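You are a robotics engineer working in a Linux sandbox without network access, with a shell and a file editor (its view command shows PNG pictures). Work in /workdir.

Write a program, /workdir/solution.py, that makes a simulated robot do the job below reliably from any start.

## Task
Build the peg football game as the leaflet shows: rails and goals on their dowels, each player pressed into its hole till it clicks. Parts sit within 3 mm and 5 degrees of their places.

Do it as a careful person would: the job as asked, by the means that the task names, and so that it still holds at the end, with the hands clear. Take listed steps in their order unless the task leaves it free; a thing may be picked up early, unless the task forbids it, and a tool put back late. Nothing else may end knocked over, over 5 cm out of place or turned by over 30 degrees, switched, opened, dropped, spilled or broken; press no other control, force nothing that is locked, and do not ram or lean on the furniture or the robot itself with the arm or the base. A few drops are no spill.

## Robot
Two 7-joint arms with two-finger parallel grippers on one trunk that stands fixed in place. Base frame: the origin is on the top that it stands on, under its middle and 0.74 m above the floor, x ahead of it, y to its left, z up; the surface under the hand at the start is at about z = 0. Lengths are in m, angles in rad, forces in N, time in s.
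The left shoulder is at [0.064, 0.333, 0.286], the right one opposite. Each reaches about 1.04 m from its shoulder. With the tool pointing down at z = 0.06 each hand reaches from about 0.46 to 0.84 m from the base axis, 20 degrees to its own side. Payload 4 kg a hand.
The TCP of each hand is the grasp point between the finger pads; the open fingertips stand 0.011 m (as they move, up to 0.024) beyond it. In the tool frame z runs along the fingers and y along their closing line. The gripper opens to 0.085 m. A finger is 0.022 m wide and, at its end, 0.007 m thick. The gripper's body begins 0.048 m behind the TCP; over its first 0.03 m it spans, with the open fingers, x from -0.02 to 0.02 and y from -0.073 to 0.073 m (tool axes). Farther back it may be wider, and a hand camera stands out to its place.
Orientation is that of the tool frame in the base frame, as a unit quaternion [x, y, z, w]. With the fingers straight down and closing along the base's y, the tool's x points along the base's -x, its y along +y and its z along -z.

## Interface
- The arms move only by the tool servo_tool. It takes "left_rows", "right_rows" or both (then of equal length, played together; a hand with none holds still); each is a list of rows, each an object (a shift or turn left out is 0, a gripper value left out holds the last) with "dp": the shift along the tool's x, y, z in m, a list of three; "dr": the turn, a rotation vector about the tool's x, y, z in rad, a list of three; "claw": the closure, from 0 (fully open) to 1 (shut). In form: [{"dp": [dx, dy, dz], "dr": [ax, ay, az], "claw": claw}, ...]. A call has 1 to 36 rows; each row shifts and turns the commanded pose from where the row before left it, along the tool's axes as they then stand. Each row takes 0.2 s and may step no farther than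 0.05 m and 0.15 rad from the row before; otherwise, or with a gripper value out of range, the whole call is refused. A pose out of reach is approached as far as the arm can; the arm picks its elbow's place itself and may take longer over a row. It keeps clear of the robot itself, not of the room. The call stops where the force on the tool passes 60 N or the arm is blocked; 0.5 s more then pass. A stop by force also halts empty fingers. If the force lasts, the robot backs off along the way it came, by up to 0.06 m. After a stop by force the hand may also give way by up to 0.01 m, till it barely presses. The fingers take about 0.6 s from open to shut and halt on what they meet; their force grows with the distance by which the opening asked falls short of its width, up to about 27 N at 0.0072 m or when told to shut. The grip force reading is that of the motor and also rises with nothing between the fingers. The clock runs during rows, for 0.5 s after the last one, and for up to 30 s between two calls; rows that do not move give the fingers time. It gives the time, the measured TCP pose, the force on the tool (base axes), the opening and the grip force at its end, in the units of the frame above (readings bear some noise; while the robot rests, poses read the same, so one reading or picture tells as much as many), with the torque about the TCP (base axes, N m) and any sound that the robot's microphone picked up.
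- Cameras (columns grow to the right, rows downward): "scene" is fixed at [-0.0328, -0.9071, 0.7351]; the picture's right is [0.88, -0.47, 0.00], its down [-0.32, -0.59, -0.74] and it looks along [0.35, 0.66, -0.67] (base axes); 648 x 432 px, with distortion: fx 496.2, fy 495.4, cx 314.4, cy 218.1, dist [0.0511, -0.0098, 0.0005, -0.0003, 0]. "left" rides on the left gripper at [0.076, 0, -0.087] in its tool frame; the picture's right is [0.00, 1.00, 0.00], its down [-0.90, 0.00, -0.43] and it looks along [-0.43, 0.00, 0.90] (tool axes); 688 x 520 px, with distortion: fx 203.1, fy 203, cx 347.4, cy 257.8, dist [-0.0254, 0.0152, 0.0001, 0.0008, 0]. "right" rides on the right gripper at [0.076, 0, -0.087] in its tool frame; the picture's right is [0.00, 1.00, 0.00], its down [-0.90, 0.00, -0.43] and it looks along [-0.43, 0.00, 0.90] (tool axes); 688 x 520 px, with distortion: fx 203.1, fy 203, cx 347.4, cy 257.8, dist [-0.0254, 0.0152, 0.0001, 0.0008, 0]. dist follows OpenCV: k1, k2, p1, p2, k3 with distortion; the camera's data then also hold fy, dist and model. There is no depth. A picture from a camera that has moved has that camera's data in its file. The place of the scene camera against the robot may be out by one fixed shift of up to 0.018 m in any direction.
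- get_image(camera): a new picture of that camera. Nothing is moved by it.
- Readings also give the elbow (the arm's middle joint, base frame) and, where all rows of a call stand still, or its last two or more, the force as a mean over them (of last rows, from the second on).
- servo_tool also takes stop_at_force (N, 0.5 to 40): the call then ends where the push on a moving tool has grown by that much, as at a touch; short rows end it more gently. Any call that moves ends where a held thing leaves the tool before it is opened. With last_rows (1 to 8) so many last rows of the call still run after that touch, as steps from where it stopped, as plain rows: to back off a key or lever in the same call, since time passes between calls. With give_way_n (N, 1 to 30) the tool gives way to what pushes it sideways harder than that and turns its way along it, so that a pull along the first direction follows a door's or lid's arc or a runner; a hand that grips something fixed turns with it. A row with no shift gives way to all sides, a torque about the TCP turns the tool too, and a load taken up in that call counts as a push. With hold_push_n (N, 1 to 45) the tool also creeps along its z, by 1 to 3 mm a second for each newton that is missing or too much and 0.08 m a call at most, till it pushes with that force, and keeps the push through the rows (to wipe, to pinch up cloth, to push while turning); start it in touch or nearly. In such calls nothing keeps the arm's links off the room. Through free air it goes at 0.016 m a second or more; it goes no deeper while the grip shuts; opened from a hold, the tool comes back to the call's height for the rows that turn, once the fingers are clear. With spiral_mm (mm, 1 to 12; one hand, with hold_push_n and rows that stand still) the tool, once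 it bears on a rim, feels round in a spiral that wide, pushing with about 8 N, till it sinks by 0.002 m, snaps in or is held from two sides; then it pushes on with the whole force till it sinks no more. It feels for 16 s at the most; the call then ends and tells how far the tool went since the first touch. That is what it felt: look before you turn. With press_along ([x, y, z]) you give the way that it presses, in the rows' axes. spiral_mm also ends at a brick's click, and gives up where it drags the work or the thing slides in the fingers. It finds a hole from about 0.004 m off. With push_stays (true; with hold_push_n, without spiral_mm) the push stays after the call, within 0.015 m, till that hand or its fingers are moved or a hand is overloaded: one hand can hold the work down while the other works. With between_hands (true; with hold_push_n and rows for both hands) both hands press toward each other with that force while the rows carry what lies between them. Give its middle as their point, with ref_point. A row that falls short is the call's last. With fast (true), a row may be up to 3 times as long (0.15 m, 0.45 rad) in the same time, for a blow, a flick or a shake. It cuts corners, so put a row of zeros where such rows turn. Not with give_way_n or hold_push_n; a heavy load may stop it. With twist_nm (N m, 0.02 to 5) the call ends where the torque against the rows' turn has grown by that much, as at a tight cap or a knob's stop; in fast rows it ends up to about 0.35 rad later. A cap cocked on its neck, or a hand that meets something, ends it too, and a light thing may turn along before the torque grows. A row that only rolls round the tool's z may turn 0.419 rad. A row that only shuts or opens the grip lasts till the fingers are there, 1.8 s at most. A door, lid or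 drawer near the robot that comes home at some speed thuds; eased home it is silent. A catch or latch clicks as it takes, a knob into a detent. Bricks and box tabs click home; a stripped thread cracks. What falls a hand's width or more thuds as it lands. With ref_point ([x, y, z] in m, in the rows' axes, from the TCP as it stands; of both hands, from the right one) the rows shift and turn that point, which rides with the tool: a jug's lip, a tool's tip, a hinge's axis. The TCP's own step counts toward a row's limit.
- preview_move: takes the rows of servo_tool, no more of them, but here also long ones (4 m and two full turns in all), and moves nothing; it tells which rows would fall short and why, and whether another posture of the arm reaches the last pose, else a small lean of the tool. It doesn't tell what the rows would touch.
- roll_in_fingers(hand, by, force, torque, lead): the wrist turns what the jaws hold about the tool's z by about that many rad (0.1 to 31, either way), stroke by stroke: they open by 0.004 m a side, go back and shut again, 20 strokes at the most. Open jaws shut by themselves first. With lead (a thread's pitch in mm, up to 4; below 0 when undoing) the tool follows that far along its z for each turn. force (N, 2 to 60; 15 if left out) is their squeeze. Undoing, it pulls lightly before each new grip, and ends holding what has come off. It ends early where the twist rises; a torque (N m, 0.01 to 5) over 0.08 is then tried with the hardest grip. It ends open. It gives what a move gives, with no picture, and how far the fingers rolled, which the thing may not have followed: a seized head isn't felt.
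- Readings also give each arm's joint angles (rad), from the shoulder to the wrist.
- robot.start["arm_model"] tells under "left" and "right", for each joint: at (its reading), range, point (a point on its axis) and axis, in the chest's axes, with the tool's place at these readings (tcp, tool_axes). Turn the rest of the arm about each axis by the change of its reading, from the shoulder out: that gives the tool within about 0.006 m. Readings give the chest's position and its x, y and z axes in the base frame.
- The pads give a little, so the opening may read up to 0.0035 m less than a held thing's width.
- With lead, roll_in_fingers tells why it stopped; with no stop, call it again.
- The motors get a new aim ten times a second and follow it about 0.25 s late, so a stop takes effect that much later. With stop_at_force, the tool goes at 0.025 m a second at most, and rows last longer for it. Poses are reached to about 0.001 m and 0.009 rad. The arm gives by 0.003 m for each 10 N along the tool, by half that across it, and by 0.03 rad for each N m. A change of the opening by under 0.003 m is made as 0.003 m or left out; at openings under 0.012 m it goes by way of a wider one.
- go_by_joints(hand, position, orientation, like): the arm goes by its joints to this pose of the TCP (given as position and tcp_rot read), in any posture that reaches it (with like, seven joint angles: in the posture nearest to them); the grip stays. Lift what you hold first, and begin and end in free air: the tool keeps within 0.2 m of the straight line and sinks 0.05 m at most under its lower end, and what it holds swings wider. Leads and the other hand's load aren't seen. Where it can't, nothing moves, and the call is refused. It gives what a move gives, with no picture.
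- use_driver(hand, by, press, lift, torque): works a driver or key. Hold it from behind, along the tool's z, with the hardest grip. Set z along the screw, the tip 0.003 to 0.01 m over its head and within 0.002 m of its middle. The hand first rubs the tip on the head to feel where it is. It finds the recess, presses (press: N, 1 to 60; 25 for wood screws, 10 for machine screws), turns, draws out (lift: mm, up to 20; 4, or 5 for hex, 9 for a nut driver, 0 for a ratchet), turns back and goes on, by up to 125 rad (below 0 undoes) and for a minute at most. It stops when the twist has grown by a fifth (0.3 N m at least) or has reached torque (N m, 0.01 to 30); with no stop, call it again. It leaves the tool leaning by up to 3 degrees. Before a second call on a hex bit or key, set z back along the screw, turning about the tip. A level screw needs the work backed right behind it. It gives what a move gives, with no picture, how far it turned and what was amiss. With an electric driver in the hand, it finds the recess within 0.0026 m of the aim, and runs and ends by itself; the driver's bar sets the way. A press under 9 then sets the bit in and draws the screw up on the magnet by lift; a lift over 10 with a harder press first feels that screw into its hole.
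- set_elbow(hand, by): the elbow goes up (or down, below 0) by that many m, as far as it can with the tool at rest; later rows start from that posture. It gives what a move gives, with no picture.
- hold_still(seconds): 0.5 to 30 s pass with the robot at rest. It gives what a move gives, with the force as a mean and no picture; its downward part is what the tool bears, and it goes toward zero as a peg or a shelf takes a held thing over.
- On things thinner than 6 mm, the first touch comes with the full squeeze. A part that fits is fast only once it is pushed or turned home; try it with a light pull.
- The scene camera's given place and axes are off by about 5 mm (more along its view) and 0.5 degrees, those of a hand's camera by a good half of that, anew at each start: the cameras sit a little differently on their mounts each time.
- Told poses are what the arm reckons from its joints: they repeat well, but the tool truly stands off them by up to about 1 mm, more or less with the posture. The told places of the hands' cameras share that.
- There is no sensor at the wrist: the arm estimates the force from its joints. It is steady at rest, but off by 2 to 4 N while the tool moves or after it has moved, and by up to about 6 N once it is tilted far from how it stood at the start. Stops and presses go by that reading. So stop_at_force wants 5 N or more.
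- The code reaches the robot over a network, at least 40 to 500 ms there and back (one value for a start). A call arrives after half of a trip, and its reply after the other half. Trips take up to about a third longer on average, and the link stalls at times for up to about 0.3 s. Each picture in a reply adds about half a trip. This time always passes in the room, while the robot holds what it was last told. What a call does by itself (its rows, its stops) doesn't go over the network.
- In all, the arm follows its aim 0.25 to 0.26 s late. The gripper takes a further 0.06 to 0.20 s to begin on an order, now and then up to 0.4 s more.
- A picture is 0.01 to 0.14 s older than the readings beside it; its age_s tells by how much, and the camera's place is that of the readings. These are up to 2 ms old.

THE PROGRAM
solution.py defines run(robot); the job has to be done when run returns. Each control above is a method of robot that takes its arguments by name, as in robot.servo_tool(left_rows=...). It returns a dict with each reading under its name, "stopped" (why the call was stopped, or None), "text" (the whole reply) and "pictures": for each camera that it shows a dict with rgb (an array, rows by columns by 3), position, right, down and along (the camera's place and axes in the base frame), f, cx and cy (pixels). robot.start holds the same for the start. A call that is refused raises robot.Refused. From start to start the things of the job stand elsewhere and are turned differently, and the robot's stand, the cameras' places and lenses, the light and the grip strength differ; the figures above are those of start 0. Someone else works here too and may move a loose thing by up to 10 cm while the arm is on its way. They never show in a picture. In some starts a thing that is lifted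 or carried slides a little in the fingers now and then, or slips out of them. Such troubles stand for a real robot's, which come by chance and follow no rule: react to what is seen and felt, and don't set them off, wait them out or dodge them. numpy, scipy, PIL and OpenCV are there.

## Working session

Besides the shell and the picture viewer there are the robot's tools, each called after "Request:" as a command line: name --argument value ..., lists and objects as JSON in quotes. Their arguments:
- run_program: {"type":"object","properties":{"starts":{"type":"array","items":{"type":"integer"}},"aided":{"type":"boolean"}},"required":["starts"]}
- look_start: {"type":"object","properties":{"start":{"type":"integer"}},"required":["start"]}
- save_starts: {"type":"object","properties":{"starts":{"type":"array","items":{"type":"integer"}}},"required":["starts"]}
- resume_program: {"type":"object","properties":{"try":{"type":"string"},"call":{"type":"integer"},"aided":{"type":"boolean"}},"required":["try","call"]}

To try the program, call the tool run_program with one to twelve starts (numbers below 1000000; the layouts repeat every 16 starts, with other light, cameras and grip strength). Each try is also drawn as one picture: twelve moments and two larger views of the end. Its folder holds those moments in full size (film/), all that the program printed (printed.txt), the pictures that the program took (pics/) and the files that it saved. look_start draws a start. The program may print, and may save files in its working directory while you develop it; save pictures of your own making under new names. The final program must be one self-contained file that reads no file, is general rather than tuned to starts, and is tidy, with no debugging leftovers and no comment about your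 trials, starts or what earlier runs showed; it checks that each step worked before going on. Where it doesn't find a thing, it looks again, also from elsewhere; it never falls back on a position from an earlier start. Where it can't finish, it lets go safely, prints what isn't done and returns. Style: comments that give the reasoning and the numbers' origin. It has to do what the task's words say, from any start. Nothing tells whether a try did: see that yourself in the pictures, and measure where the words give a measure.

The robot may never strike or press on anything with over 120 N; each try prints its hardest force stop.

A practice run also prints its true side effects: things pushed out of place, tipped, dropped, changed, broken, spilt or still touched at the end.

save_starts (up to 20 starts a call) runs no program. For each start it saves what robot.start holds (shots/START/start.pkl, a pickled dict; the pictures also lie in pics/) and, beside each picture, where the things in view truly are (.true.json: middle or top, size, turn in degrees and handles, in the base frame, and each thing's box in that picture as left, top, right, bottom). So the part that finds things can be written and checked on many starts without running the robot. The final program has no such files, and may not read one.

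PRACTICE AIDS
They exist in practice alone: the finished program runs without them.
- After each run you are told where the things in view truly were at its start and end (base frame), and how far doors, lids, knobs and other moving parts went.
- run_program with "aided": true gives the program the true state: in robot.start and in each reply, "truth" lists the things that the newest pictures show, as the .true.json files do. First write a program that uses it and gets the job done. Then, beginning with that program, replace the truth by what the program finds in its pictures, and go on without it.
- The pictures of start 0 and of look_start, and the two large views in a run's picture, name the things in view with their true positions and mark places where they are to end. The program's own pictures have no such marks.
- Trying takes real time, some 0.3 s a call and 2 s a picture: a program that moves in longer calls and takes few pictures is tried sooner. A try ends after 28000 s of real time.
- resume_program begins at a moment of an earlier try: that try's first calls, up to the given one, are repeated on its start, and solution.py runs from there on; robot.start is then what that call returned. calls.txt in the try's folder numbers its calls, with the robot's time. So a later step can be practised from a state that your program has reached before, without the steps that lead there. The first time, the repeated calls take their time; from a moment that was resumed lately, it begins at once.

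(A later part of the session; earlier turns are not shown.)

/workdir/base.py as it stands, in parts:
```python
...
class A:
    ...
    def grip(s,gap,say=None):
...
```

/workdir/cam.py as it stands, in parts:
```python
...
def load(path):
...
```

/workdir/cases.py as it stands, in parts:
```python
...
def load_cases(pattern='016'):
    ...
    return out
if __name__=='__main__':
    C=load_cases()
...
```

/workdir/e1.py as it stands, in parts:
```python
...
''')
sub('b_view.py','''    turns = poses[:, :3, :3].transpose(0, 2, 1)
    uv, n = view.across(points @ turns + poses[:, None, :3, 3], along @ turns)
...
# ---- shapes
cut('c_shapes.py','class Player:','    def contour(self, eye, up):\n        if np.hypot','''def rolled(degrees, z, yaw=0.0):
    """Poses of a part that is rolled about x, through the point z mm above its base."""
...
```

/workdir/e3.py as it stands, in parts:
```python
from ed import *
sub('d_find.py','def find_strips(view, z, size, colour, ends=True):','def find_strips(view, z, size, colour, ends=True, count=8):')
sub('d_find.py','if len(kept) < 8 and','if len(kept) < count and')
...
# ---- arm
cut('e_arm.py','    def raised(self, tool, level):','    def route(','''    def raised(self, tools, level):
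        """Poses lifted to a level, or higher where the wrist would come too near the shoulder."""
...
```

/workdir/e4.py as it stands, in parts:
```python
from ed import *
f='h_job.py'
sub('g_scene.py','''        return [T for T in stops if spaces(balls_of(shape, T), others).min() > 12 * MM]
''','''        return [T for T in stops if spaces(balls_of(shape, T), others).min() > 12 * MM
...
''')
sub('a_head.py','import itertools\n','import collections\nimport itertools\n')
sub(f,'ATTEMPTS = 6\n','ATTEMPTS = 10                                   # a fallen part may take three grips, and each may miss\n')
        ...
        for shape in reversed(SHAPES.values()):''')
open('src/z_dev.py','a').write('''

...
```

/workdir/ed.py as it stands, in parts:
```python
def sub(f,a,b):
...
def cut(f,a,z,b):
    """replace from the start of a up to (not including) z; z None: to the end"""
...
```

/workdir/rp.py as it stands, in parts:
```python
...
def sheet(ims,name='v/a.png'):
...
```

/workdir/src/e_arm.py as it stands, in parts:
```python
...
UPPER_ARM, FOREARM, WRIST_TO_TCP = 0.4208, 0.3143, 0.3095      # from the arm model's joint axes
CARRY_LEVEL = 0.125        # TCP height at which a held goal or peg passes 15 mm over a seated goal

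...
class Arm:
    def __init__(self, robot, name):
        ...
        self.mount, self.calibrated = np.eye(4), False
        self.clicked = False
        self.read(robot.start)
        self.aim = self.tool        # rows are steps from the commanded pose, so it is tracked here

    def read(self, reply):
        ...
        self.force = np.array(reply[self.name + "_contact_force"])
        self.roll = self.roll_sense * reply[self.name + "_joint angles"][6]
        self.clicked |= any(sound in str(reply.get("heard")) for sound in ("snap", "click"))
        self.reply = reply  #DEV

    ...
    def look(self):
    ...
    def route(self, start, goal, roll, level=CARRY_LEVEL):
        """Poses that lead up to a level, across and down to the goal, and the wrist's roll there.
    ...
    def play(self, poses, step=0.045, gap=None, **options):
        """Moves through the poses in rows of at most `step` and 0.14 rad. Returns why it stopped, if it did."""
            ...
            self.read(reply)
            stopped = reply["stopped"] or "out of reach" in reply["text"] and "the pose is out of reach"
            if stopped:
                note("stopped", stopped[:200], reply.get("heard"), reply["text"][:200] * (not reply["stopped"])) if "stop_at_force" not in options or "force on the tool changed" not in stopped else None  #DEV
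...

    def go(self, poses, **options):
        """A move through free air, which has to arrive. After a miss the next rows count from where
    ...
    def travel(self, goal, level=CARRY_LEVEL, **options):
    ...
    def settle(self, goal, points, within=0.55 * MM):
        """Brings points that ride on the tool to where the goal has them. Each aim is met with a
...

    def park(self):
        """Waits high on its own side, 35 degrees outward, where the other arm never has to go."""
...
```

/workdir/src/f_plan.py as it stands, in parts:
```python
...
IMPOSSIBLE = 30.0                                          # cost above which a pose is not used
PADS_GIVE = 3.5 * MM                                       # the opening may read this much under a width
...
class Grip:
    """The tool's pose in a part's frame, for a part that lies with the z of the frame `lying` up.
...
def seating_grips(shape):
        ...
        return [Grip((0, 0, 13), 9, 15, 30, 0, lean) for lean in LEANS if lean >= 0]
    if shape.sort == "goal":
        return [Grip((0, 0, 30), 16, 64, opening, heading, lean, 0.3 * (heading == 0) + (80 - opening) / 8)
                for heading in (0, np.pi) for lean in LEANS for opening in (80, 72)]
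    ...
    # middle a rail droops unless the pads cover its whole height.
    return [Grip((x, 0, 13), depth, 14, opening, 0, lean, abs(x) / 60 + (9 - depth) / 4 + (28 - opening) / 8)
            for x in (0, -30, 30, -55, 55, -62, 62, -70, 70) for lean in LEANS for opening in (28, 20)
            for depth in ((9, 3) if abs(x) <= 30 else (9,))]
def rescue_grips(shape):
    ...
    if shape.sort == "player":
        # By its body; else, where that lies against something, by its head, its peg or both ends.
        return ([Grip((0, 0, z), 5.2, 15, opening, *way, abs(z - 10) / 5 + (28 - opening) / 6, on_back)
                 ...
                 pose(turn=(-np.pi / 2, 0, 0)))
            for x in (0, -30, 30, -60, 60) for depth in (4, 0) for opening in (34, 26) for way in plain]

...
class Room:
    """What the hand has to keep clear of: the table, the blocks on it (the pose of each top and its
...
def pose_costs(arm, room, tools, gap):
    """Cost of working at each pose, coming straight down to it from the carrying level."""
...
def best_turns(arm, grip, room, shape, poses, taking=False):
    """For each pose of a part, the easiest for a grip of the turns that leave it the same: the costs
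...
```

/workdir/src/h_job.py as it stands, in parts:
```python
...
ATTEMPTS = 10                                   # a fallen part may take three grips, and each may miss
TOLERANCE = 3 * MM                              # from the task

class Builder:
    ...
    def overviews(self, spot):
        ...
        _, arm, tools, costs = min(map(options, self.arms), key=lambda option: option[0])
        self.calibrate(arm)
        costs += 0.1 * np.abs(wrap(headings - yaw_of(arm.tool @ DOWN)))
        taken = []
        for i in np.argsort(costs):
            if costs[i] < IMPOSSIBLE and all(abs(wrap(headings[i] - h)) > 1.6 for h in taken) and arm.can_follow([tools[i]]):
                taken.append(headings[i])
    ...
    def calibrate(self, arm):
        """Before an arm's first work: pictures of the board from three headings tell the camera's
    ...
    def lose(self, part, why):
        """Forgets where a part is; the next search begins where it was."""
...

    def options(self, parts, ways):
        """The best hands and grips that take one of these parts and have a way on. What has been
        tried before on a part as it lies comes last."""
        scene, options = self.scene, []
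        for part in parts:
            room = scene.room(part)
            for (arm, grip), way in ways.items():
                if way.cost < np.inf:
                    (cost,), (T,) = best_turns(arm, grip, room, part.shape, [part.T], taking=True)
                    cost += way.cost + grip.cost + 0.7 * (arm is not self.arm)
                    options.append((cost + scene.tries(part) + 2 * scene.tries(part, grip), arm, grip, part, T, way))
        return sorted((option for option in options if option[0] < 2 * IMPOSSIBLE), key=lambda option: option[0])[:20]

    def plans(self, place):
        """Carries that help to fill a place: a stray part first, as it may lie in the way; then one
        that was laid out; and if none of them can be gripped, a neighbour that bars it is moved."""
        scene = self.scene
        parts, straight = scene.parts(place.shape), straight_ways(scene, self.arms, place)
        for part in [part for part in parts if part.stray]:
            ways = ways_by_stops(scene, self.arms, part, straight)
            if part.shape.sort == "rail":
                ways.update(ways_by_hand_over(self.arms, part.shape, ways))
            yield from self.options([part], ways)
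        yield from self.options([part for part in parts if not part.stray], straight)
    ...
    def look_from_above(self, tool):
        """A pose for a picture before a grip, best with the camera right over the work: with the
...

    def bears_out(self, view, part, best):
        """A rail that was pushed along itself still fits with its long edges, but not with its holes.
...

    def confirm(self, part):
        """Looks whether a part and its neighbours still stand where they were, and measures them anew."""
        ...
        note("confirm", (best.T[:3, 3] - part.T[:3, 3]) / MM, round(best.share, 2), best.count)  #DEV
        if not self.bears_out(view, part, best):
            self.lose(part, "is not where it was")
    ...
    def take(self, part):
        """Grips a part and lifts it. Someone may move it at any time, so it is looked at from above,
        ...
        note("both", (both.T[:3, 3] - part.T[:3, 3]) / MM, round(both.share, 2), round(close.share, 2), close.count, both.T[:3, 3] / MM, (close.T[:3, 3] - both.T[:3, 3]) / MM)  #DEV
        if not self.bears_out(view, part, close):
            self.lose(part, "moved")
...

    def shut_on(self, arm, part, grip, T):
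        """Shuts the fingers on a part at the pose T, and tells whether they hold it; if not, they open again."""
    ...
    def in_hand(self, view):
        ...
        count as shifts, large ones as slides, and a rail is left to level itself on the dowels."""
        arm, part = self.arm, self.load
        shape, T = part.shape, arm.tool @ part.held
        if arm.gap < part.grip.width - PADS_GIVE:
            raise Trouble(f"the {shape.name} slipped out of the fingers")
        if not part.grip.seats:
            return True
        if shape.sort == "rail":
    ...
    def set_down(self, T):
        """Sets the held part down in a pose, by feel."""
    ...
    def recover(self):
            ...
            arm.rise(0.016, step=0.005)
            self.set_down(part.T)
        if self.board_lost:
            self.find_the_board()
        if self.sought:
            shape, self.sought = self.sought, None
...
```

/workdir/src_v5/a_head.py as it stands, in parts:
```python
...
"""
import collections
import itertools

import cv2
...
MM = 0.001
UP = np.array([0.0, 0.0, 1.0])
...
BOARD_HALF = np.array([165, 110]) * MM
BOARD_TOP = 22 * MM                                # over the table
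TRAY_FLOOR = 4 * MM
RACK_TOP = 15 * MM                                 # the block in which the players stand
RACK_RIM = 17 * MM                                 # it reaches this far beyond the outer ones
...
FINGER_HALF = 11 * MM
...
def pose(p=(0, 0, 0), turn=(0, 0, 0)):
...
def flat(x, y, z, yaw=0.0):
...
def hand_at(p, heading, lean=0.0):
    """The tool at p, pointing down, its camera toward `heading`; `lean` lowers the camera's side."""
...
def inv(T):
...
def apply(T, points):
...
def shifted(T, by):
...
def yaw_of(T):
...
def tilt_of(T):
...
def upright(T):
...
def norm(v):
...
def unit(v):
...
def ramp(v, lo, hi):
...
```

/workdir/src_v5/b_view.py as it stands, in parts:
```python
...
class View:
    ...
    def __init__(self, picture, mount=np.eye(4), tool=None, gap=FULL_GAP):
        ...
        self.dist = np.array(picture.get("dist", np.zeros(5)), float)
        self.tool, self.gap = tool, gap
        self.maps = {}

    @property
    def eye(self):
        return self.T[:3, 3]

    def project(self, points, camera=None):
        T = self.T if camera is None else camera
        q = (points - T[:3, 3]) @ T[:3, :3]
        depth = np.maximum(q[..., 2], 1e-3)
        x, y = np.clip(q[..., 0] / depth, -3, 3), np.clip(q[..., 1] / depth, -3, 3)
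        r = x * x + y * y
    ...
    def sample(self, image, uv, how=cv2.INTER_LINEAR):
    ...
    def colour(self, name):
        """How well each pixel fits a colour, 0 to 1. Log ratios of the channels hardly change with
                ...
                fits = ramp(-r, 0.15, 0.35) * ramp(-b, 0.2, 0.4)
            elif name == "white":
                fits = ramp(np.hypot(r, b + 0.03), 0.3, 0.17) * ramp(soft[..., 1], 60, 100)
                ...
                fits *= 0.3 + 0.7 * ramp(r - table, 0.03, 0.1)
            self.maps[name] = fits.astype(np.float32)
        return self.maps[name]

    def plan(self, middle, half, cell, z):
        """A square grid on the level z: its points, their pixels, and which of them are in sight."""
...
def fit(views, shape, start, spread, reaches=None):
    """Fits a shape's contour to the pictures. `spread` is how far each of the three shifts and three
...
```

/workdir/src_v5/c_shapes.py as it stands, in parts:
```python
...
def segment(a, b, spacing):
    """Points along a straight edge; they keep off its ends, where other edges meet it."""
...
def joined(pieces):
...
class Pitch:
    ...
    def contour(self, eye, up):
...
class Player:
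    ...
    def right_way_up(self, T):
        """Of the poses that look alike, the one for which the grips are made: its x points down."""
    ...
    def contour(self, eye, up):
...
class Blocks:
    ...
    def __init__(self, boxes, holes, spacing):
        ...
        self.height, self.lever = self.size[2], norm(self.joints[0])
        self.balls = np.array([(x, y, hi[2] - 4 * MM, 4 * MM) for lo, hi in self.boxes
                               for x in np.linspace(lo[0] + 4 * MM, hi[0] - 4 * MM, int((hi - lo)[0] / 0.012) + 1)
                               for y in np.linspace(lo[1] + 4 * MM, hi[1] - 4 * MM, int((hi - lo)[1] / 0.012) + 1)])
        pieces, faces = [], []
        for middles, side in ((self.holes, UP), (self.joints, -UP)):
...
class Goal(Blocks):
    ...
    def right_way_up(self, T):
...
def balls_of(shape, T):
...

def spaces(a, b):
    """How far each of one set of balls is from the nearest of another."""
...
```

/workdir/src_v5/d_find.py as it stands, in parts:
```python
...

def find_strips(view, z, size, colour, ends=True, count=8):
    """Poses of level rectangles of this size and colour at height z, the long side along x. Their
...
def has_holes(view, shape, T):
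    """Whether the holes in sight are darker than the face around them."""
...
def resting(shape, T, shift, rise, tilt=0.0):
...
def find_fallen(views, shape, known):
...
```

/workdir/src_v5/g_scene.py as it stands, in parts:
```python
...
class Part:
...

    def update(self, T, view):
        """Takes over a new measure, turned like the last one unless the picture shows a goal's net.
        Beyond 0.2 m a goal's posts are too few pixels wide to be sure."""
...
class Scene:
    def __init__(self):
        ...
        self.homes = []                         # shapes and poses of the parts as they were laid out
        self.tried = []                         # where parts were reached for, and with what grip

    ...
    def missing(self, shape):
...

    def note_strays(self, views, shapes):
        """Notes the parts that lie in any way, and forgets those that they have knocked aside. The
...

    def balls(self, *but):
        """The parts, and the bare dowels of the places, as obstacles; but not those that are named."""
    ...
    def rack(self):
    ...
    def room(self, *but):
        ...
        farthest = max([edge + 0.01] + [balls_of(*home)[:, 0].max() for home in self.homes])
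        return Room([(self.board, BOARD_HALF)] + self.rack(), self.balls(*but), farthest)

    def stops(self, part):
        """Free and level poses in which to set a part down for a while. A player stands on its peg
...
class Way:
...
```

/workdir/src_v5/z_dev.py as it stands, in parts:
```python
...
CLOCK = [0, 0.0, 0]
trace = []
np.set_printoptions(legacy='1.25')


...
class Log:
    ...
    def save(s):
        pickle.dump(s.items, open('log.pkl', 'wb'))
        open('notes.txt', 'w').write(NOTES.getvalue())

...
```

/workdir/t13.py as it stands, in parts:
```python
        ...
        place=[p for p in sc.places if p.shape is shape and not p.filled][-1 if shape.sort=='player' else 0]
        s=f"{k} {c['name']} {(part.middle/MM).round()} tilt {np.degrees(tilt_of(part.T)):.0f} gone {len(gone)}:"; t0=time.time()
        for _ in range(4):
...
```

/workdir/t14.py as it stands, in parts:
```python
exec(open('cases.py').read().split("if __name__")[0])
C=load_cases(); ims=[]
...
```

```bash
cd /workdir && python3 - <<'E'
from ed import *
sub('e_arm.py','''        self.roll = self.roll_sense * reply[self.name + "_joint angles"][6]
''','''        self.joints = reply[self.name + "_joint angles"]
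        self.roll = self.roll_sense * self.joints[6]
''')
sub('e_arm.py','''        self.clicked = False
        self.read(robot.start)''','''        self.clicked = self.barred = False
        self.read(robot.start)''')
sub('e_arm.py','''            stopped = reply["stopped"] or "out of reach" in reply["text"] and "the pose is out of reach"
''','''            self.barred = "out of reach" in reply["text"]
            stopped = reply["stopped"] or self.barred and "the pose is out of reach"
''')
cut('e_arm.py','''    def park(self):''',None,'''    def back_off(self):
        """From the edge of its reach, the way up and toward its own side is nearly always open."""
        aside = np.clip(self.shoulder[1] - self.tool[1, 3], -0.06, 0.06)
        self.play([shifted(self.aim, (0, aside, 0.05))], step=0.01, stop_at_force=8)

    @property
    def wound_up(self):
        """Work close to its foot can leave the shoulder turned round, where its joints soon run out."""
        return abs(self.joints[0]) > 2 or self.joints[1] < -0.1

    def park(self):
        """Waits high on its own side, 35 degrees outward, where the other arm never has to go."""
        outward = 0.6 * np.sign(self.shoulder[1])
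        spot = hand_at(self.shoulder + (0.34 * np.cos(outward), 0.34 * np.sin(outward), -0.03), outward)
        if self.wound_up:
            self.play(self.route(self.aim, spot, self.roll, 0.18)[0])
        elif norm((self.tool - spot)[:3, 3]) > 0.02:
            self.travel(spot, level=0.18)
        if self.wound_up and self.tool[2, 3] > 0.17:
            self.read(self.robot.go_by_joints(hand=self.name, position=spot[:3, 3].tolist(), like=ELBOW_UP,
                                              orientation=Rotation.from_matrix(spot[:3, :3]).as_quat().tolist()))
            self.aim = self.tool
            note("unwound", self.joints)  #DEV
''')
sub('e_arm.py','''CARRY_LEVEL = 0.125 ''','''ELBOW_UP = [-0.6, 0.2, 0, 1.87, 0, 1.1, 0]                     # either arm's joints where it is parked
CARRY_LEVEL = 0.125 ''')
sub('h_job.py','''        arm, part = self.arm, self.load
        if part and arm.gap < part.grip.width - PADS_GIVE:
            note("DROPPED"''','''        arm, part = self.arm, self.load
        for other in self.arms:
            if other.barred:
                other.back_off()
        if part and arm.gap < part.grip.width - PADS_GIVE:
            note("DROPPED"''')
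sub('h_job.py','''            self.set_down(part.T)
        if self.board_lost:''','''            self.set_down(part.T)
        if arm and arm.wound_up:
            arm.park()
        if self.board_lost:''')
E
python3 - <<'E'
import pickle,glob,numpy as np
for d in sorted(glob.glob('/workdir/runs/01[57]*')):
    try: L=pickle.load(open(d+'/log.pkl','rb'))
    except Exception: continue
    o=[]
    for i,(n,k,r) in enumerate(L):
        if n!='servo_tool': continue
        h='left' if 'left_rows' in k else 'right'; j=r[h+'_joint angles']
        if abs(j[0])>2 or j[1]<-0.1: o.append(i)
    print(d[-11:],len(L),len(o),o[:1],o[-1:])
E
```

```text
015_start40 670 0 [] []
015_start41 1626 103 [475] [1625]
015_start42 578 1 [361] [361]
015_start43 592 1 [331] [331]
015_start44 679 0 [] []
015_start45 754 0 [] []
015_start46 1788 109 [403] [1787]
015_start47 1713 109 [111] [1712]
015_start48 604 0 [] []
015_start49 633 0 [] []
015_start50 659 0 [] []
015_start51 535 0 [] []
/017_start0 953 0 [] []
/017_start1 798 0 [] []
017_start12 958 0 [] []
/017_start2 921 0 [] []
/017_start3 1879 119 [8] [499]
/017_start5 960 1 [610] [610]
/017_start7 1435 185 [209] [807]
/017_start9 969 0 [] []
```

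```bash
cd /workdir && python3 - <<'E'
from ed import *
sub('a_head.py','import collections\n','import collections\nimport copy\n')
sub('a_head.py','''TRAY_FLOOR = 4 * MM
''','''TRAY_FLOOR, TRAY_RIM = 4 * MM, 14 * MM
''')
sub('b_view.py','''        self.tool, self.gap = tool, gap
        self.maps = {}
''','''        self.tool, self.gap = tool, gap
        self.maps, self.unknown = {}, 1.0

    def without(self, things):
        """The same picture, but no colour counts where these things (shapes and poses) are."""
        view = copy.copy(self)
        view.maps, view.unknown = {}, np.ones(self.rgb.shape[:2], np.float32)
        for shape, T in things:
            points, _ = shape.contour(apply(inv(T), self.eye), T[2, :3])
            cv2.fillConvexPoly(view.unknown, cv2.convexHull(np.int32(self.project(apply(T, points)).round())), 0)
        return view
''')
sub('b_view.py','''            elif name == "white":''','''            elif name == "teal":
                fits = ramp(-r, 0.12, 0.22) * ramp(np.abs(b), 0.3, 0.2)
            elif name == "orange":
                fits = ramp(r, 0.27, 0.33) * ramp(r, 0.85, 0.7) * ramp(-b, 0.3, 0.38)
            elif name == "white":''')
sub('b_view.py','''fits.astype(np.float32)
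''','''(fits * self.unknown).astype(np.float32)
''')
sub('c_shapes.py','''        self.balls = np.array([(x, y, hi[2] - 4 * MM, 4 * MM) for lo, hi in self.boxes
                               for x in np.linspace(lo[0] + 4 * MM, hi[0] - 4 * MM, int((hi - lo)[0] / 0.012) + 1)
                               for y in np.linspace(lo[1] + 4 * MM, hi[1] - 4 * MM, int((hi - lo)[1] / 0.012) + 1)])
''','''        self.balls = np.array([(*middle, 4 * MM) for box in self.boxes for middle in itertools.product(
            *[np.linspace(lo + 4 * MM, hi - 4 * MM, int((hi - lo) / 0.012) + 1) for lo, hi in box.T])])
''')
E
cat > t16.py <<'E'
exec(open('cases.py').read().split("if __name__")[0])
C=load_cases(); ims=[]
for k in map(int,sys.argv[1:]):
    c=C[k]; V=[c['R'].view(p) for p in c['ps']]; mid=np.mean([v.eye for v in V],0)
    plans=[v.plan(mid,0.45,2*MM,TRAY_RIM) for v in V]
    im=np.zeros(plans[0][2].shape+(3,),np.uint8)
    for ch,col in ((0,'teal'),(2,'orange')):
        f=np.min([np.where(s,v.sample(v.colour(col),uv),2) for v,(_,uv,s) in zip(V,plans)],0)
        im[...,ch]=np.where(f<2,f*255,60)
    im[...,1]=np.where(f<2,0,60)
    cv2.putText(im,f"{k} {c['name']}",(4,16),0,0.5,(0,255,255),1); ims.append(im)
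sheet(ims)
E
python3 t16.py 0 2 4 10 29 30 45 60 86
```

```text
(no output)
```

View /workdir/v/a.png

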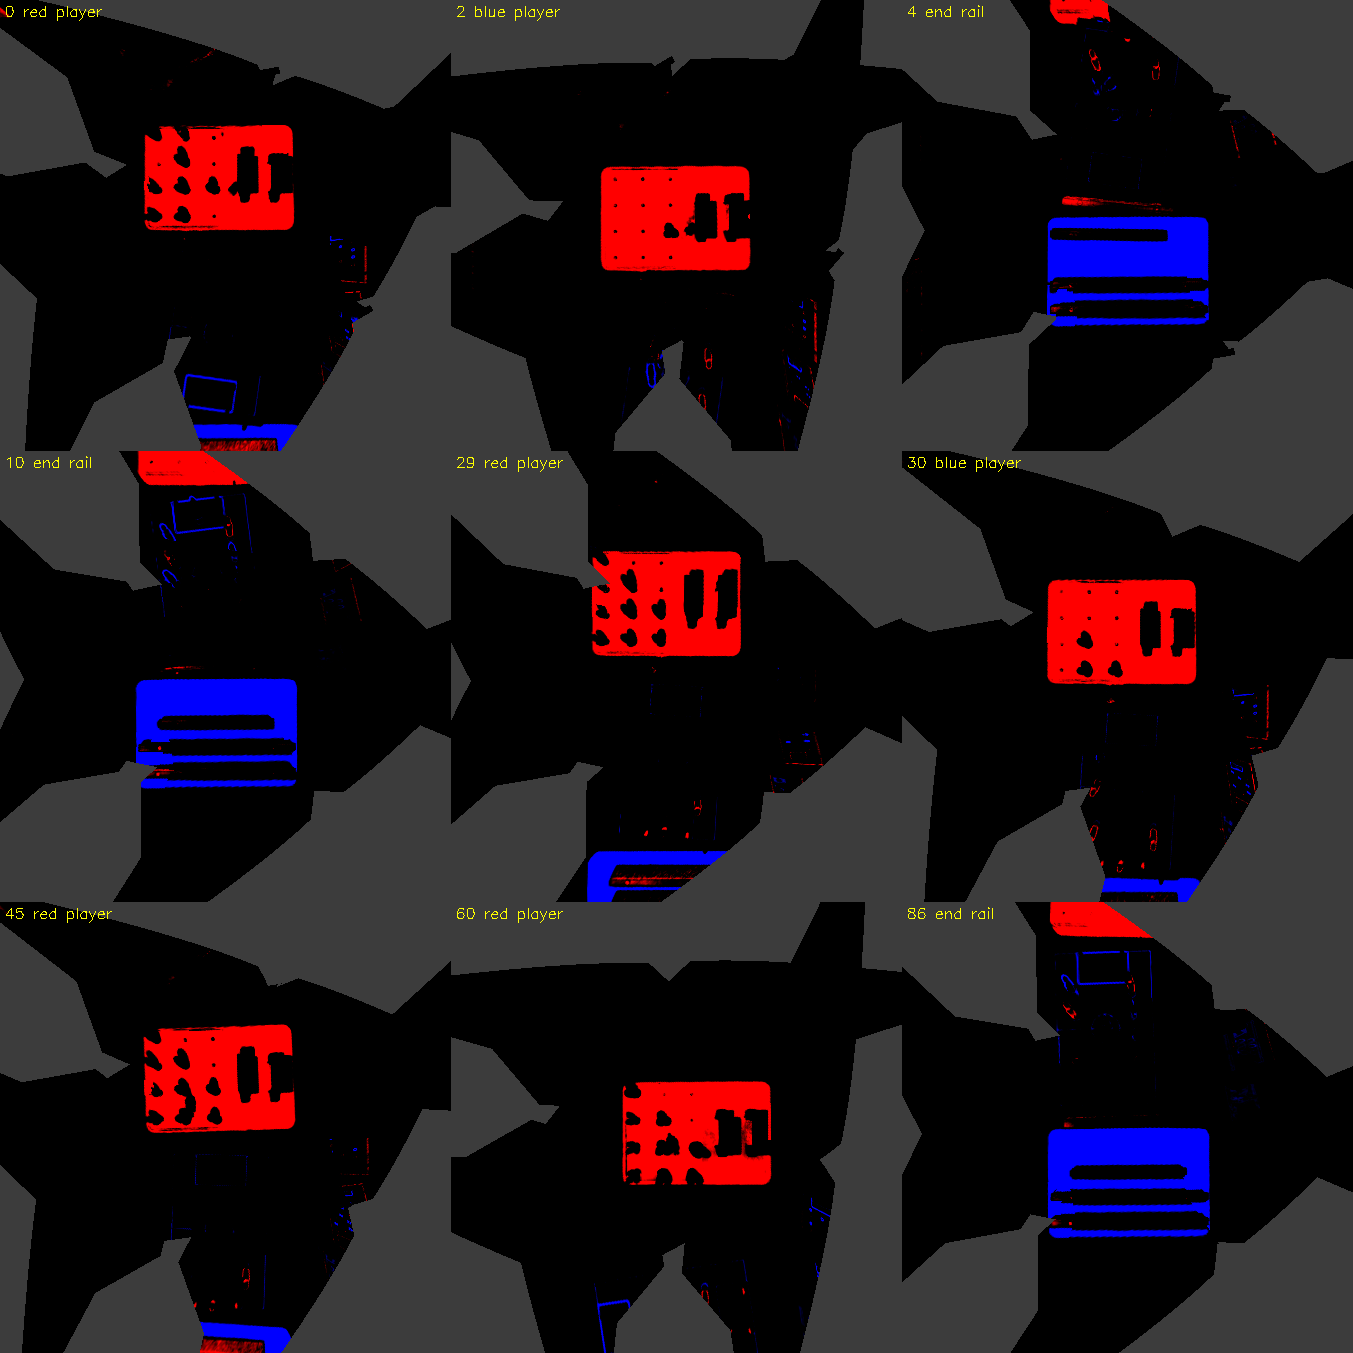

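```bash
cd /workdir && diff -rq src src_v5; python3 - <<'E'
from ed import *
sub('a_head.py','''TRAY_FLOOR, TRAY_RIM = 4 * MM, 14 * MM
''','''TRAY_FLOOR, TRAY_RIM = 4 * MM, 14 * MM
TRAYS = {"orange": (208, 295), "teal": (220, 320)}         # their sizes in mm
''')
sub('d_find.py','''def find_strips(view''','''def find_tray(views, colour):
    """The pose of a tray's floor and its half sizes, or None unless the whole tray is in sight. On the
    level of its rim all pictures agree on its outline. What lies in it cuts it into pieces."""
    plans = [view.plan(views[0].eye, 0.5, 2 * MM, TRAY_RIM) for view in views]
    fits = np.min([np.where(seen, view.sample(view.colour(colour), uv), np.inf) for view, (_, uv, seen) in zip(views, plans)], 0)
    pieces = cv2.morphologyEx(np.uint8((fits > 0.5) & (fits <= 1)), cv2.MORPH_OPEN, np.ones((3, 3)))
    count, labels = cv2.connectedComponents(cv2.dilate(pieces, np.ones((21, 21))))
    if count < 2:
        return None
    tray = (labels == np.bincount(labels[pieces > 0]).argmax()) & (pieces > 0)
    middle, size, degrees = cv2.minAreaRect(np.float32(plans[0][0][tray][:, :2] / MM))
    note("tray", colour, np.round(middle), np.round(size), round(degrees, 1))  #DEV
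    if np.abs(np.sort(size) - TRAYS[colour]).max() > 12:
        return None
    return flat(*np.array(middle) * MM, TRAY_FLOOR, np.radians(degrees)), np.array(size) * MM / 2 + MM


def find_strips(view''')
E
cat > t16.py <<'E'
exec(open('cases.py').read().split("if __name__")[0])
C=load_cases(); N=[]
note=lambda *a:N.append(a)
for k,c in enumerate(C):
    if k%2!=int(sys.argv[1]) or len(c['ps'])<2: continue
    sc=c['scene']; things=[(p.shape,p.T) for p in sc.loose]
    V=[c['R'].view(p).without(things) for p in c['ps']]; N.clear()
    ok=[find_tray(V,col) is not None for col in TRAYS]
    print(k,c['run'][4:],c['name'][:4],(c['spot'][:2]/MM).round(),ok,*[f"{n[1][0]} {n[2]} {n[3]} {n[4]}" for n in N if max(n[3])>200])
E
(python3 t16.py 0 > v/o1.txt & python3 t16.py 1 > v/o2.txt; wait); sort -n v/o1.txt v/o2.txt | sed 's/\. / /g; s/\.\]/]/g; s/  */ /g; s/True/T/g; s/False/-/g; s/start/s/' | awk 'NR%2==0' 
```

```text
Files src/a_head.py and src_v5/a_head.py differ
Files src/b_view.py and src_v5/b_view.py differ
Files src/c_shapes.py and src_v5/c_shapes.py differ
Files src/e_arm.py and src_v5/e_arm.py differ
Files src/f_plan.py and src_v5/f_plan.py differ
Files src/h_job.py and src_v5/h_job.py differ
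1 s0 blue [ 309 -229] [T, -] o [ 324 -506] [212 298] 90.0 t [331 85] [320 182] 0.0
3 s0 goal [ 437 -511] [T, -] o [ 325 -510] [298 208] 0.0
5 s0 side [331 134] [-, T] t [331 110] [320 218] 0.0
7 s1 blue [ 314 -484] [T, -] o [ 324 -509] [206 298] 90.0
9 s1 goal [ 400 -471] [T, -] o [ 324 -508] [296 208] 0.0
11 s1 end [ 315 -244] [T, T] o [ 322 -508] [212 296] 90.0 t [332 105] [224 322] 89.5
13 s1 side [ 392 -107] [-, T] o [ 314 -467] [148 278] 90.0 t [331 108] [218 320] 90.0
15 s2 blue [ 304 -239] [T, -] o [ 322 -509] [210 300] 88.9 t [309 77] [179 320] 88.2
17 s2 goal [ 320 -172] [T, T] o [ 321 -501] [208 300] 90.0 t [310 95] [216 322] 90.0
19 s2 end [308 78] [-, T] t [309 103] [217 321] 87.9
21 s2 side [ 382 -103] [-, T] o [ 316 -466] [140 276] 90.0 t [309 101] [218 322] 87.6
23 s3 blue [ 300 -290] [T, -] o [ 325 -509] [208 298] 90.0 t [302 13] [130 340] 75.5
25 s3 goal [ 397 -459] [T, -] o [ 325 -509] [208 296] 90.0
27 s3 side [289 67] [-, T] t [314 100] [320 215] 2.3
29 s4 red [ 328 -363] [T, -] o [ 326 -508] [210 296] 90.0 t [278 12] [127 313] 62.5
31 s4 blue [ 260 -484] [T, -] o [ 324 -508] [208 296] 90.0
33 s4 goal [ 436 -510] [T, -] o [ 326 -509] [208 298] 90.0
35 s4 side [323 109] [-, T] t [330 110] [218 322] 90.0
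37 s5 red [ 337 -195] [T, T] o [ 327 -491] [298 214] 0.0 t [324 105] [223 322] 88.1
39 s5 blue [ 281 -393] [T, -] o [ 325 -495] [209 297] 89.0 t [347 -2] [ 34 214] 90.0
41 s5 end [337 13] [-, T] t [323 107] [217 323] 88.7
43 s5 side [303 43] [-, T] t [323 108] [217 323] 88.2
45 s6 red [ 321 -397] [T, -] o [ 323 -501] [209 299] 87.9
47 s6 blue [ 260 -422] [T, -] o [ 323 -501] [210 299] 87.9
49 s6 goal [ 435 -507] [T, -] o [ 324 -503] [208 298] 87.8
51 s6 side [295 108] [-, T] t [302 113] [324 217] 4.3
53 s7 red [ 294 -290] [T, -] o [ 324 -508] [208 298] 90.0 t [292 30] [165 362] 61.8
55 s7 blue [ 335 -231] [T, -] o [ 325 -504] [214 298] 89.5 t [331 55] [118 322] 90.0
57 s7 end [330 86] [-, T] t [330 109] [218 320] 90.0
59 s7 side [ 185 -175] [-, -] o [ 279 -490] [186 214] 90.0 t [321 108] [218 302] 90.0
61 s9 blue [ 294 -211] [T, -] o [ 324 -505] [214 298] 90.0 t [331 88] [320 184] 0.0
63 s9 end [419 -47] [-, T] t [331 110] [216 320] 90.0
65 s9 side [298 -50] [-, T] o [ 263 -425] [289 130] 33.7 t [330 109] [216 324] 90.0
67 s10 red [206 -98] [T, -] o [ 324 -211] [208 298] 90.0 t [373 298] [266 114] 30.1
69 s10 blue [ 229 -161] [T, -] o [ 324 -211] [206 296] 90.0
71 s10 end [207 169] [-, T] o [ 324 -180] [162 296] 90.0 t [300 393] [218 322] 85.5
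73 s10 side [259 8] [T, T] o [ 324 -209] [210 300] 90.0 t [299 387] [218 321] 85.2
75 s11 red [239 -62] [T, -] o [ 324 -209] [209 298] 89.5 t [386 345] [315 145] 40.8
77 s11 blue [ 205 -288] [T, -] o [ 326 -212] [296 208] -0.0
79 s11 goal [ 435 -211] [T, -] o [ 326 -210] [210 296] 89.3
81 s11 side [307 407] [-, T] t [297 416] [217 321] 88.9
83 s13 red [ 308 -434] [T, -] o [ 325 -503] [297 208] 1.1
85 s13 goal [ 400 -467] [T, -] o [ 326 -503] [297 209] 1.0
87 s13 end [ 281 -352] [T, -] o [ 323 -501] [298 210] -0.0 t [286 62] [228 144] 0.0
89 s13 side [331 183] [-, T] t [331 110] [219 322] 89.5
```

```bash
cd /workdir && python3 - <<'E'
from ed import *
# --- parts and scene
sub('g_scene.py','''    def update(self, T, view):
''','''    def shows(self, view, best):
        """Whether a fit in a picture is of this part. A rail that was pushed along itself still fits with
        its long edges, but not with its holes. Those of a fallen one may be out of sight, or lit from below."""
        return best.share > 0.6 and (self.shape.sort != "rail" or self.stray or has_holes(view, self.shape, best.T))

    def update(self, T, view):
''')
cut('h_job.py','''    def bears_out(self, view, part, best):''','''    def confirm(''','')
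sub('h_job.py','self.bears_out(view, part, best)','part.shows(view, best)')
sub('h_job.py','self.bears_out(view, part, close)','part.shows(view, close)')
sub('g_scene.py','''        self.tried = []  ''','''        self.trays = {}                         # measured only once a part has strayed
        self.tried = []  ''')
cut('g_scene.py','''    def note_strays(self, views, shapes):''','''    def balls(self, *but):''','''    def things(self, sort):
        """Shapes and poses of the known parts of a sort, loose or seated."""
        return ([(part.shape, part.T) for part in self.loose if part.shape.sort == sort]
                + [(place.shape, self.board @ place.seat) for place in self.places if place.filled and place.shape.sort == sort])

    def forget_moved(self, views, shapes):
        """Forgets the parts that two near pictures do not show where they were."""
        for part in [part for part in self.loose if part.shape in shapes]:
            fits = [(view, fit([view], part.shape, part.T, resting(part.shape, part.T, MM, MM), (2.5, 1.5)))
                    for view in views if norm(view.eye[:2] - part.middle[:2]) < 0.2]
            shown = [part.shows(view, best) for view, best in fits if best.count > 30]
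            if len(shown) > 1 and not any(shown):
                note("forgot", part.shape.name, part.T[:3, 3] / MM, [round(best.share, 2) for _, best in fits])  #DEV
                self.loose.remove(part)

    def note_strays(self, views, shapes):
        """Notes the parts that lie in any way, and the trays that they may lie against. The longest are
        looked for first, as a short rail would fit on them too. Returns the spots where something
        seems to lie that wants a closer look."""
        snapshot(self, views, shapes)  #DEV
        self.forget_moved(views, shapes)
        hints = []
        for shape in sorted(shapes, key=lambda shape: -shape.lever):
            for _ in range(self.missing(shape)):
                best = find_fallen([view.without(self.things(shape.sort)) for view in views], shape, self.balls())
                note("fallen?", shape.name, *([round(best.share, 2), best.count, best.T[:3, 3] / MM, round(np.degrees(yaw_of(best.T))), round(np.degrees(tilt_of(best.T)))] if best else []))  #DEV
                if best is None or best.share < shape.sure:
                    hints += [best.T[:3, 3]] if best else []
                    break
                part = Part(shape, shape.right_way_up(best.T))
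                # Overviews tell a height to 2 mm; it cannot lie lower than on the ground, unless its peg is in a hole.
                sunk = self.room().ground(part.balls[:, :3], -3 * MM) + part.balls[:, 3] - part.balls[:, 2]
                most = 0 if shape.sort == "player" and upright(part.T) else 3 * MM
                part.T, part.stray = shifted(part.T, np.clip(sunk.max(), 0, most) * UP), True
                for view in views:
                    part.update(part.T, view)
                self.loose.append(part)
        for colour in TRAYS:
            # The rails are nearly orange.
            tray = find_tray([view.without(self.things("rail")) for view in views], colour)
            if tray:
                self.trays[colour] = tray
        return hints

''')
cut('g_scene.py','''        return Room([(self.board, BOARD_HALF)]''','''    def stops(self''','''        trays = list(self.trays.values())
        balls = np.concatenate([self.balls(*but)] + [rim_balls(*tray) for tray in trays])
        return Room([(self.board, BOARD_HALF)] + self.rack() + trays, balls, farthest)

''')
sub('c_shapes.py','''def spaces(a, b):''','''def rim_balls(floor, half):
    """A tray's rim, 4 mm thick, as a row of balls along its top."""
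    ends = [np.append((half - 2 * MM) * signs, TRAY_RIM - TRAY_FLOOR - 2.5 * MM) for signs in ((1, 1), (1, -1), (-1, -1), (-1, 1))]
    points = apply(floor, joined([segment(ends[i - 1], ends[i], 6 * MM) for i in range(4)])[0])
    return np.column_stack([points, np.full(len(points), 2.5 * MM)])


def spaces(a, b):''')
# --- grips
cut('f_plan.py','''        # By its body; else''','''    if shape.sort == "goal":
        return [Grip((0, 0, 26)''','''        # By its body; else, where that lies against something, by its head or its peg.
        return ([Grip((0, 0, z), 5.2, 15, opening, *way, abs(z - 10) / 5 + (28 - opening) / 6, on_back)
                 for z in (10, 4, 16) for opening in (28, 21) for way in tipping + plain]
                + [Grip((0, 0, z), 5.2, width, width + 8, *way, 4, on_back)
                   for z, width in ((33, 11.2), (-12, 8)) for way in plain])
''')
sub('f_plan.py','''abs(x) / 60 + (9 - depth) / 4 + (28 - opening) / 8)
            for x in (0, -30, 30, -55, 55, -62, 62, -70, 70) for lean''','''abs(x) / 60 + 4 * (abs(x) > 70) + (9 - depth) / 4 + (28 - opening) / 8)
            for x in (0, -30, 30, -55, 55, -62, 62, -70, 70, -95, 95) for lean''')
sub('f_plan.py','''for x in (0, -30, 30, -60, 60) for depth''','''for x in (0, -30, 30, -60, 60, -90, 90) for depth''')
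# --- shoves
open('src/g_scene.py','a').write('''

def pushes(part, room, yaw):
    """Ways to put the flat back of the shut fingers 14 mm behind a part, 4 mm over its underside, to
    push it toward `yaw`. Beside a wall they have to keep off its middle line."""
    frame = flat(*part.middle[:2], 0, yaw)
    (x, y, z), radius = apply(inv(frame), part.balls[:, :3]).T, part.balls[:, 3]
    found = []
    for aside in np.array([0, -4, 4, -8, 8]) * MM:
        rear = np.where(np.abs(y - aside) < FINGER_HALF + radius + 3 * MM, x - radius, np.inf)
        spot = frame @ pose((rear.min() - 21 * MM, aside, 0))
        spot[2, 3] = max((z - radius)[rear < rear.min() + 6 * MM].min(), room.ground(spot[:3, 3], 0)) + 4 * MM
        for heading, lean in itertools.product((-np.pi / 2, np.pi / 2), np.radians([0, 15, -15, 30, -30])):
            found.append(Grip((0, 0, 0), 0, 0, 0, heading, lean, abs(aside) / (4 * MM), inv(part.T) @ spot))
            found[-1].kind = round(yaw / (np.pi / 4)) % 8
    return found


def shoves(scene, arms, part, ways):
    """For a part that lies too close to something for a grip: the pushes along its own axes and the
    board's that slide it to where one of the ways can begin. Each is a hand, a push and its way."""
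    shape, room, step = part.shape, scene.room(part), 15 * MM
    ground, space = room.ground(part.balls[:, :3], 3 * MM), min(spaces(part.balls, room.balls).min(), 0)

    def slides_to(T):
        balls = balls_of(shape, T)
        return np.allclose(room.ground(balls[:, :3], 3 * MM), ground) and spaces(balls, room.balls).min() > space - 3 * MM

    level_axis = max(part.T[:2, :3].T, key=norm)
    for yaw in np.add.outer([np.arctan2(*level_axis[::-1]), yaw_of(scene.board)], np.arange(4) * np.pi / 2).flat:
        moves = np.array([pose(k * step * flat(0, 0, 0, yaw)[:3, 0]) for k in range(13)])
        poses = list(itertools.takewhile(slides_to, moves[:-1] @ part.T))
        if len(poses) < 2:
            continue
        onward = np.min([best_turns(arm, grip, room, shape, poses, taking=True)[0] + grip.cost + way.cost
                         for (arm, grip), way in ways.items() if way.cost < np.inf], 0) + np.arange(len(poses)) / 6
        for arm, push in itertools.product(arms, pushes(part, room, yaw) if onward.min() < np.inf else ()):
            # The fingers go one step before they touch it.
            costs = np.maximum.accumulate(pose_costs(arm, room, moves[:len(poses) + 1] @ part.T @ push.tool, 0))[1:] + onward
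            k = 1 + costs[1:].argmin()
            yield arm, push, Way(costs[k] + DETOUR, moves[k + 1] @ part.T)
''')
cut('h_job.py','''    def options(self, parts, ways):''','''    def plans(self''','''    def options(self, parts, ways):
        """The best hands and grips that take one of these parts and have a way on; if all are poor, also
        the pushes that free one. What has been tried before on a part as it lies comes last."""
        scene, options = self.scene, []
        ways = {hold: way for hold, way in ways.items() if way.cost < np.inf}

        def offer(cost, arm, grip, part, T, way):
            cost += way.cost + grip.cost + 0.7 * (arm is not self.arm) + scene.tries(part) + 2 * scene.tries(part, grip)
            if cost < 2 * IMPOSSIBLE:
                options.append((cost, arm, grip, part, T, way))

        for part in parts:
            room = scene.room(part)
            for (arm, grip), way in ways.items():
                (cost,), (T,) = best_turns(arm, grip, room, part.shape, [part.T], taking=True)
                offer(cost, arm, grip, part, T, way)
        if ways and all(option[0] > POOR for option in options):
            for part in [part for part in parts if not (part.shape.sort == "player" and upright(part.T))]:
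                for arm, push, way in shoves(scene, self.arms, part, ways):
                    offer(0, arm, push, part, part.T, way)
        return sorted(options, key=lambda option: option[0])[:20]

''')
sub('g_scene.py','''                         for (arm, grip), way in ways.items() if way.cost < np.inf], 0) + np.arange(len(poses)) / 6''','''                         for (arm, grip), way in ways.items()], 0) + np.arange(len(poses)) / 6''')
sub('h_job.py','''TOLERANCE = 3 * MM ''','''POOR = 13.0                                     # more than standing a player up and seating it costs
TOLERANCE = 3 * MM ''')
sub('h_job.py','''    def shut_on(self, arm''','''    def shove(self, part, way):
        """Pushes a part along with the shut fingers. It may roll or swerve, so it is looked for anew."""
        arm, move = self.arm, way.T[:3, 3] - part.T[:3, 3]
        arm.travel(self.look_from_above(part.T @ part.grip.tool), gap=28 * MM)
        self.confirm(part)
        start = part.T @ part.grip.tool
        above = shifted(start, 0.03 * UP)
        arm.travel(above, level=0, gap=0)
        arm.settle(above, np.zeros((1, 3)), 1.2 * MM)
        if not arm.play([start], step=0.005, stop_at_force=8):
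            arm.play([shifted(start, move)], step=0.005, stop_at_force=8)
        note("shoved", (arm.tool[:3, 3] - start[:3, 3]) / MM, move / MM, arm.force)  #DEV
        part.T = shifted(part.T, (arm.tool[:3, 3] - start[:3, 3]) * (1, 1, 0))
        arm.play([shifted(arm.aim, -4 * MM * unit(move)), shifted(arm.aim, 0.04 * UP - 4 * MM * unit(move))], step=0.01)
        self.lose(part, "had to be pushed to where it can be gripped")

    def shut_on(self, arm''')
sub('h_job.py','''        self.calibrate(arm)
        self.take(part)
''','''        self.calibrate(arm)
        if part.grip.width == 0:
            return self.shove(part, way)
        self.take(part)
''')
open('src/z_dev.py','a').write('''

def snapshot(sc, views, shapes):
    SNAPS.append(dict(p=CLOCK[2], n=len(views), call=CLOCK[0], shapes=[s.name for s in shapes], board=sc.board, filled=[p.filled for p in sc.places],
                      loose=[(p.shape.name, p.T, p.stray, p.faced) for p in sc.loose], homes=[(s.name, T) for s, T in sc.homes], trays=dict(sc.trays), tried=list(sc.tried)))
''')
sub('z_dev.py','trace = []\n','trace = []\nSNAPS = []\n')
sub('z_dev.py',"        open('notes.txt'","        pickle.dump(SNAPS, open('snaps.pkl', 'wb'))\n        open('notes.txt'")
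E
python3 build.py && cat t10.py && (python3 t15.py 0 3 5 7 > v/o1.txt & python3 t15.py 6 10 11 13 > v/o2.txt; wait); cat v/o1.txt v/o2.txt
```

```text
2213 lines
exec(open('cases.py').read().split("if __name__")[0])
import time
cv2.setNumThreads(1)
C=load_cases(); kind=sys.argv[1]; only=list(map(int,sys.argv[2:]))
MID={'player':11.5,'goal':20,'rail':10}
N=[]
note=lambda *a:N.append(a)
for k,c in enumerate(C):
    if kind in c['name'] and (not only or k in only):
        shape=SHAPES[c['name']]; V=[c['R'].view(p) for p in c['ps']]; t0=time.time()
        known=c['scene'].balls()
        T=find_fallen(V,shape,known)
        TT=[t for p in c['ps'] for t in c['R'].truth(p,c['name'])]
        def d(T):
            m=apply(T,(0,0,MID[shape.sort]*MM)); t=min(TT,key=lambda t:norm(m-t['centre']),default=None)
            return (99,0,0) if t is None else (round(norm(m-t['centre'])/MM,1),t['tilt'],round(np.degrees(tilt_of(T))))
        s=f"{k} {c['name']} {time.time()-t0:.0f}s {N[-1][2:5]} "+('NONE' if T is None else str(d(T)))
        if T is not None:
            T2=find_fallen(V,shape,np.vstack([known,balls_of(shape,T)])); s+=f" | second {N[-1][2:5]} "+('' if T2 is None else 'ACCEPTED '+str(d(T2)))
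        S=[T for T in find_standing(V,shape) if not over_board(c['scene'].board,T[:3,3],0.01) and d(T)[0]>2.5 and all(norm(T[:3,3]-p.T[:3,3])>0.005 for p in c['scene'].loose)]
        if S: s+=' | standing wrong '+str([d(T) for T in S])
        print(s,flush=True)
0 18 r0/0 r0/8 r0/0 r0/0 r0/8 r0/15 r0/0 r0/0 r0/0 r0/8 r0/8 r0/8 r0/8 r0/10 r1/8 r1/8 r0/8 r1/22 6s
3 18 r0/0 r0/0 r0/0 r0/8 r0/15 r0/15 r0/8 r0/15 r0/8 r0/0 r0/8 r0/8 r0/0 r1/15 r9/20 r1/0 r1/22 r0/0 6s
5 18 r0/0 r0/0 r0/0 r0/8 r0/15 r1/22 r0/15 r0/0 r0/8 r0/8 r0/8 r0/8 r1/8 r3/20 r3/8 r1/8 r0/0 r0/8 6s
7 18 r0/15 r0/15 r0/8 r0/0 r0/0 r0/15 r0/0 r0/0 r0/0 r0/8 r0/8 r0/8 r5/20 r0/0 r1/0 r1/8 r0/0 r0/15 6s
6 18 r0/0 r0/0 r0/0 r0/8 r0/15 r1/15 r0/0 r0/8 r0/0 r0/0 r0/8 r0/8 r0/0 r2/8 r1/8 r1/0 r0/15 r4/0 6s
10 18 r0/0 r0/8 r0/8 r0/15 r0/15 r1/15 r0/0 r0/0 r0/0 r0/8 r0/8 r1/22 r0/0 r2/0 r3/10 l2/0 l0/0 l0/8 6s
11 18 r0/0 r0/8 r0/8 r0/15 r0/15 r1/15 r0/0 r0/0 r0/0 r0/8 r0/8 r1/22 r1/0 l5/10 l4/0 l2/22 l0/8 l0/0 6s
13 18 r0/0 r0/0 r0/0 r0/8 r0/15 r0/15 r0/8 r0/15 r0/8 r0/0 r0/8 r0/8 r0/0 r3/20 r1/8 r1/0 r0/15 r0/0 6s
```

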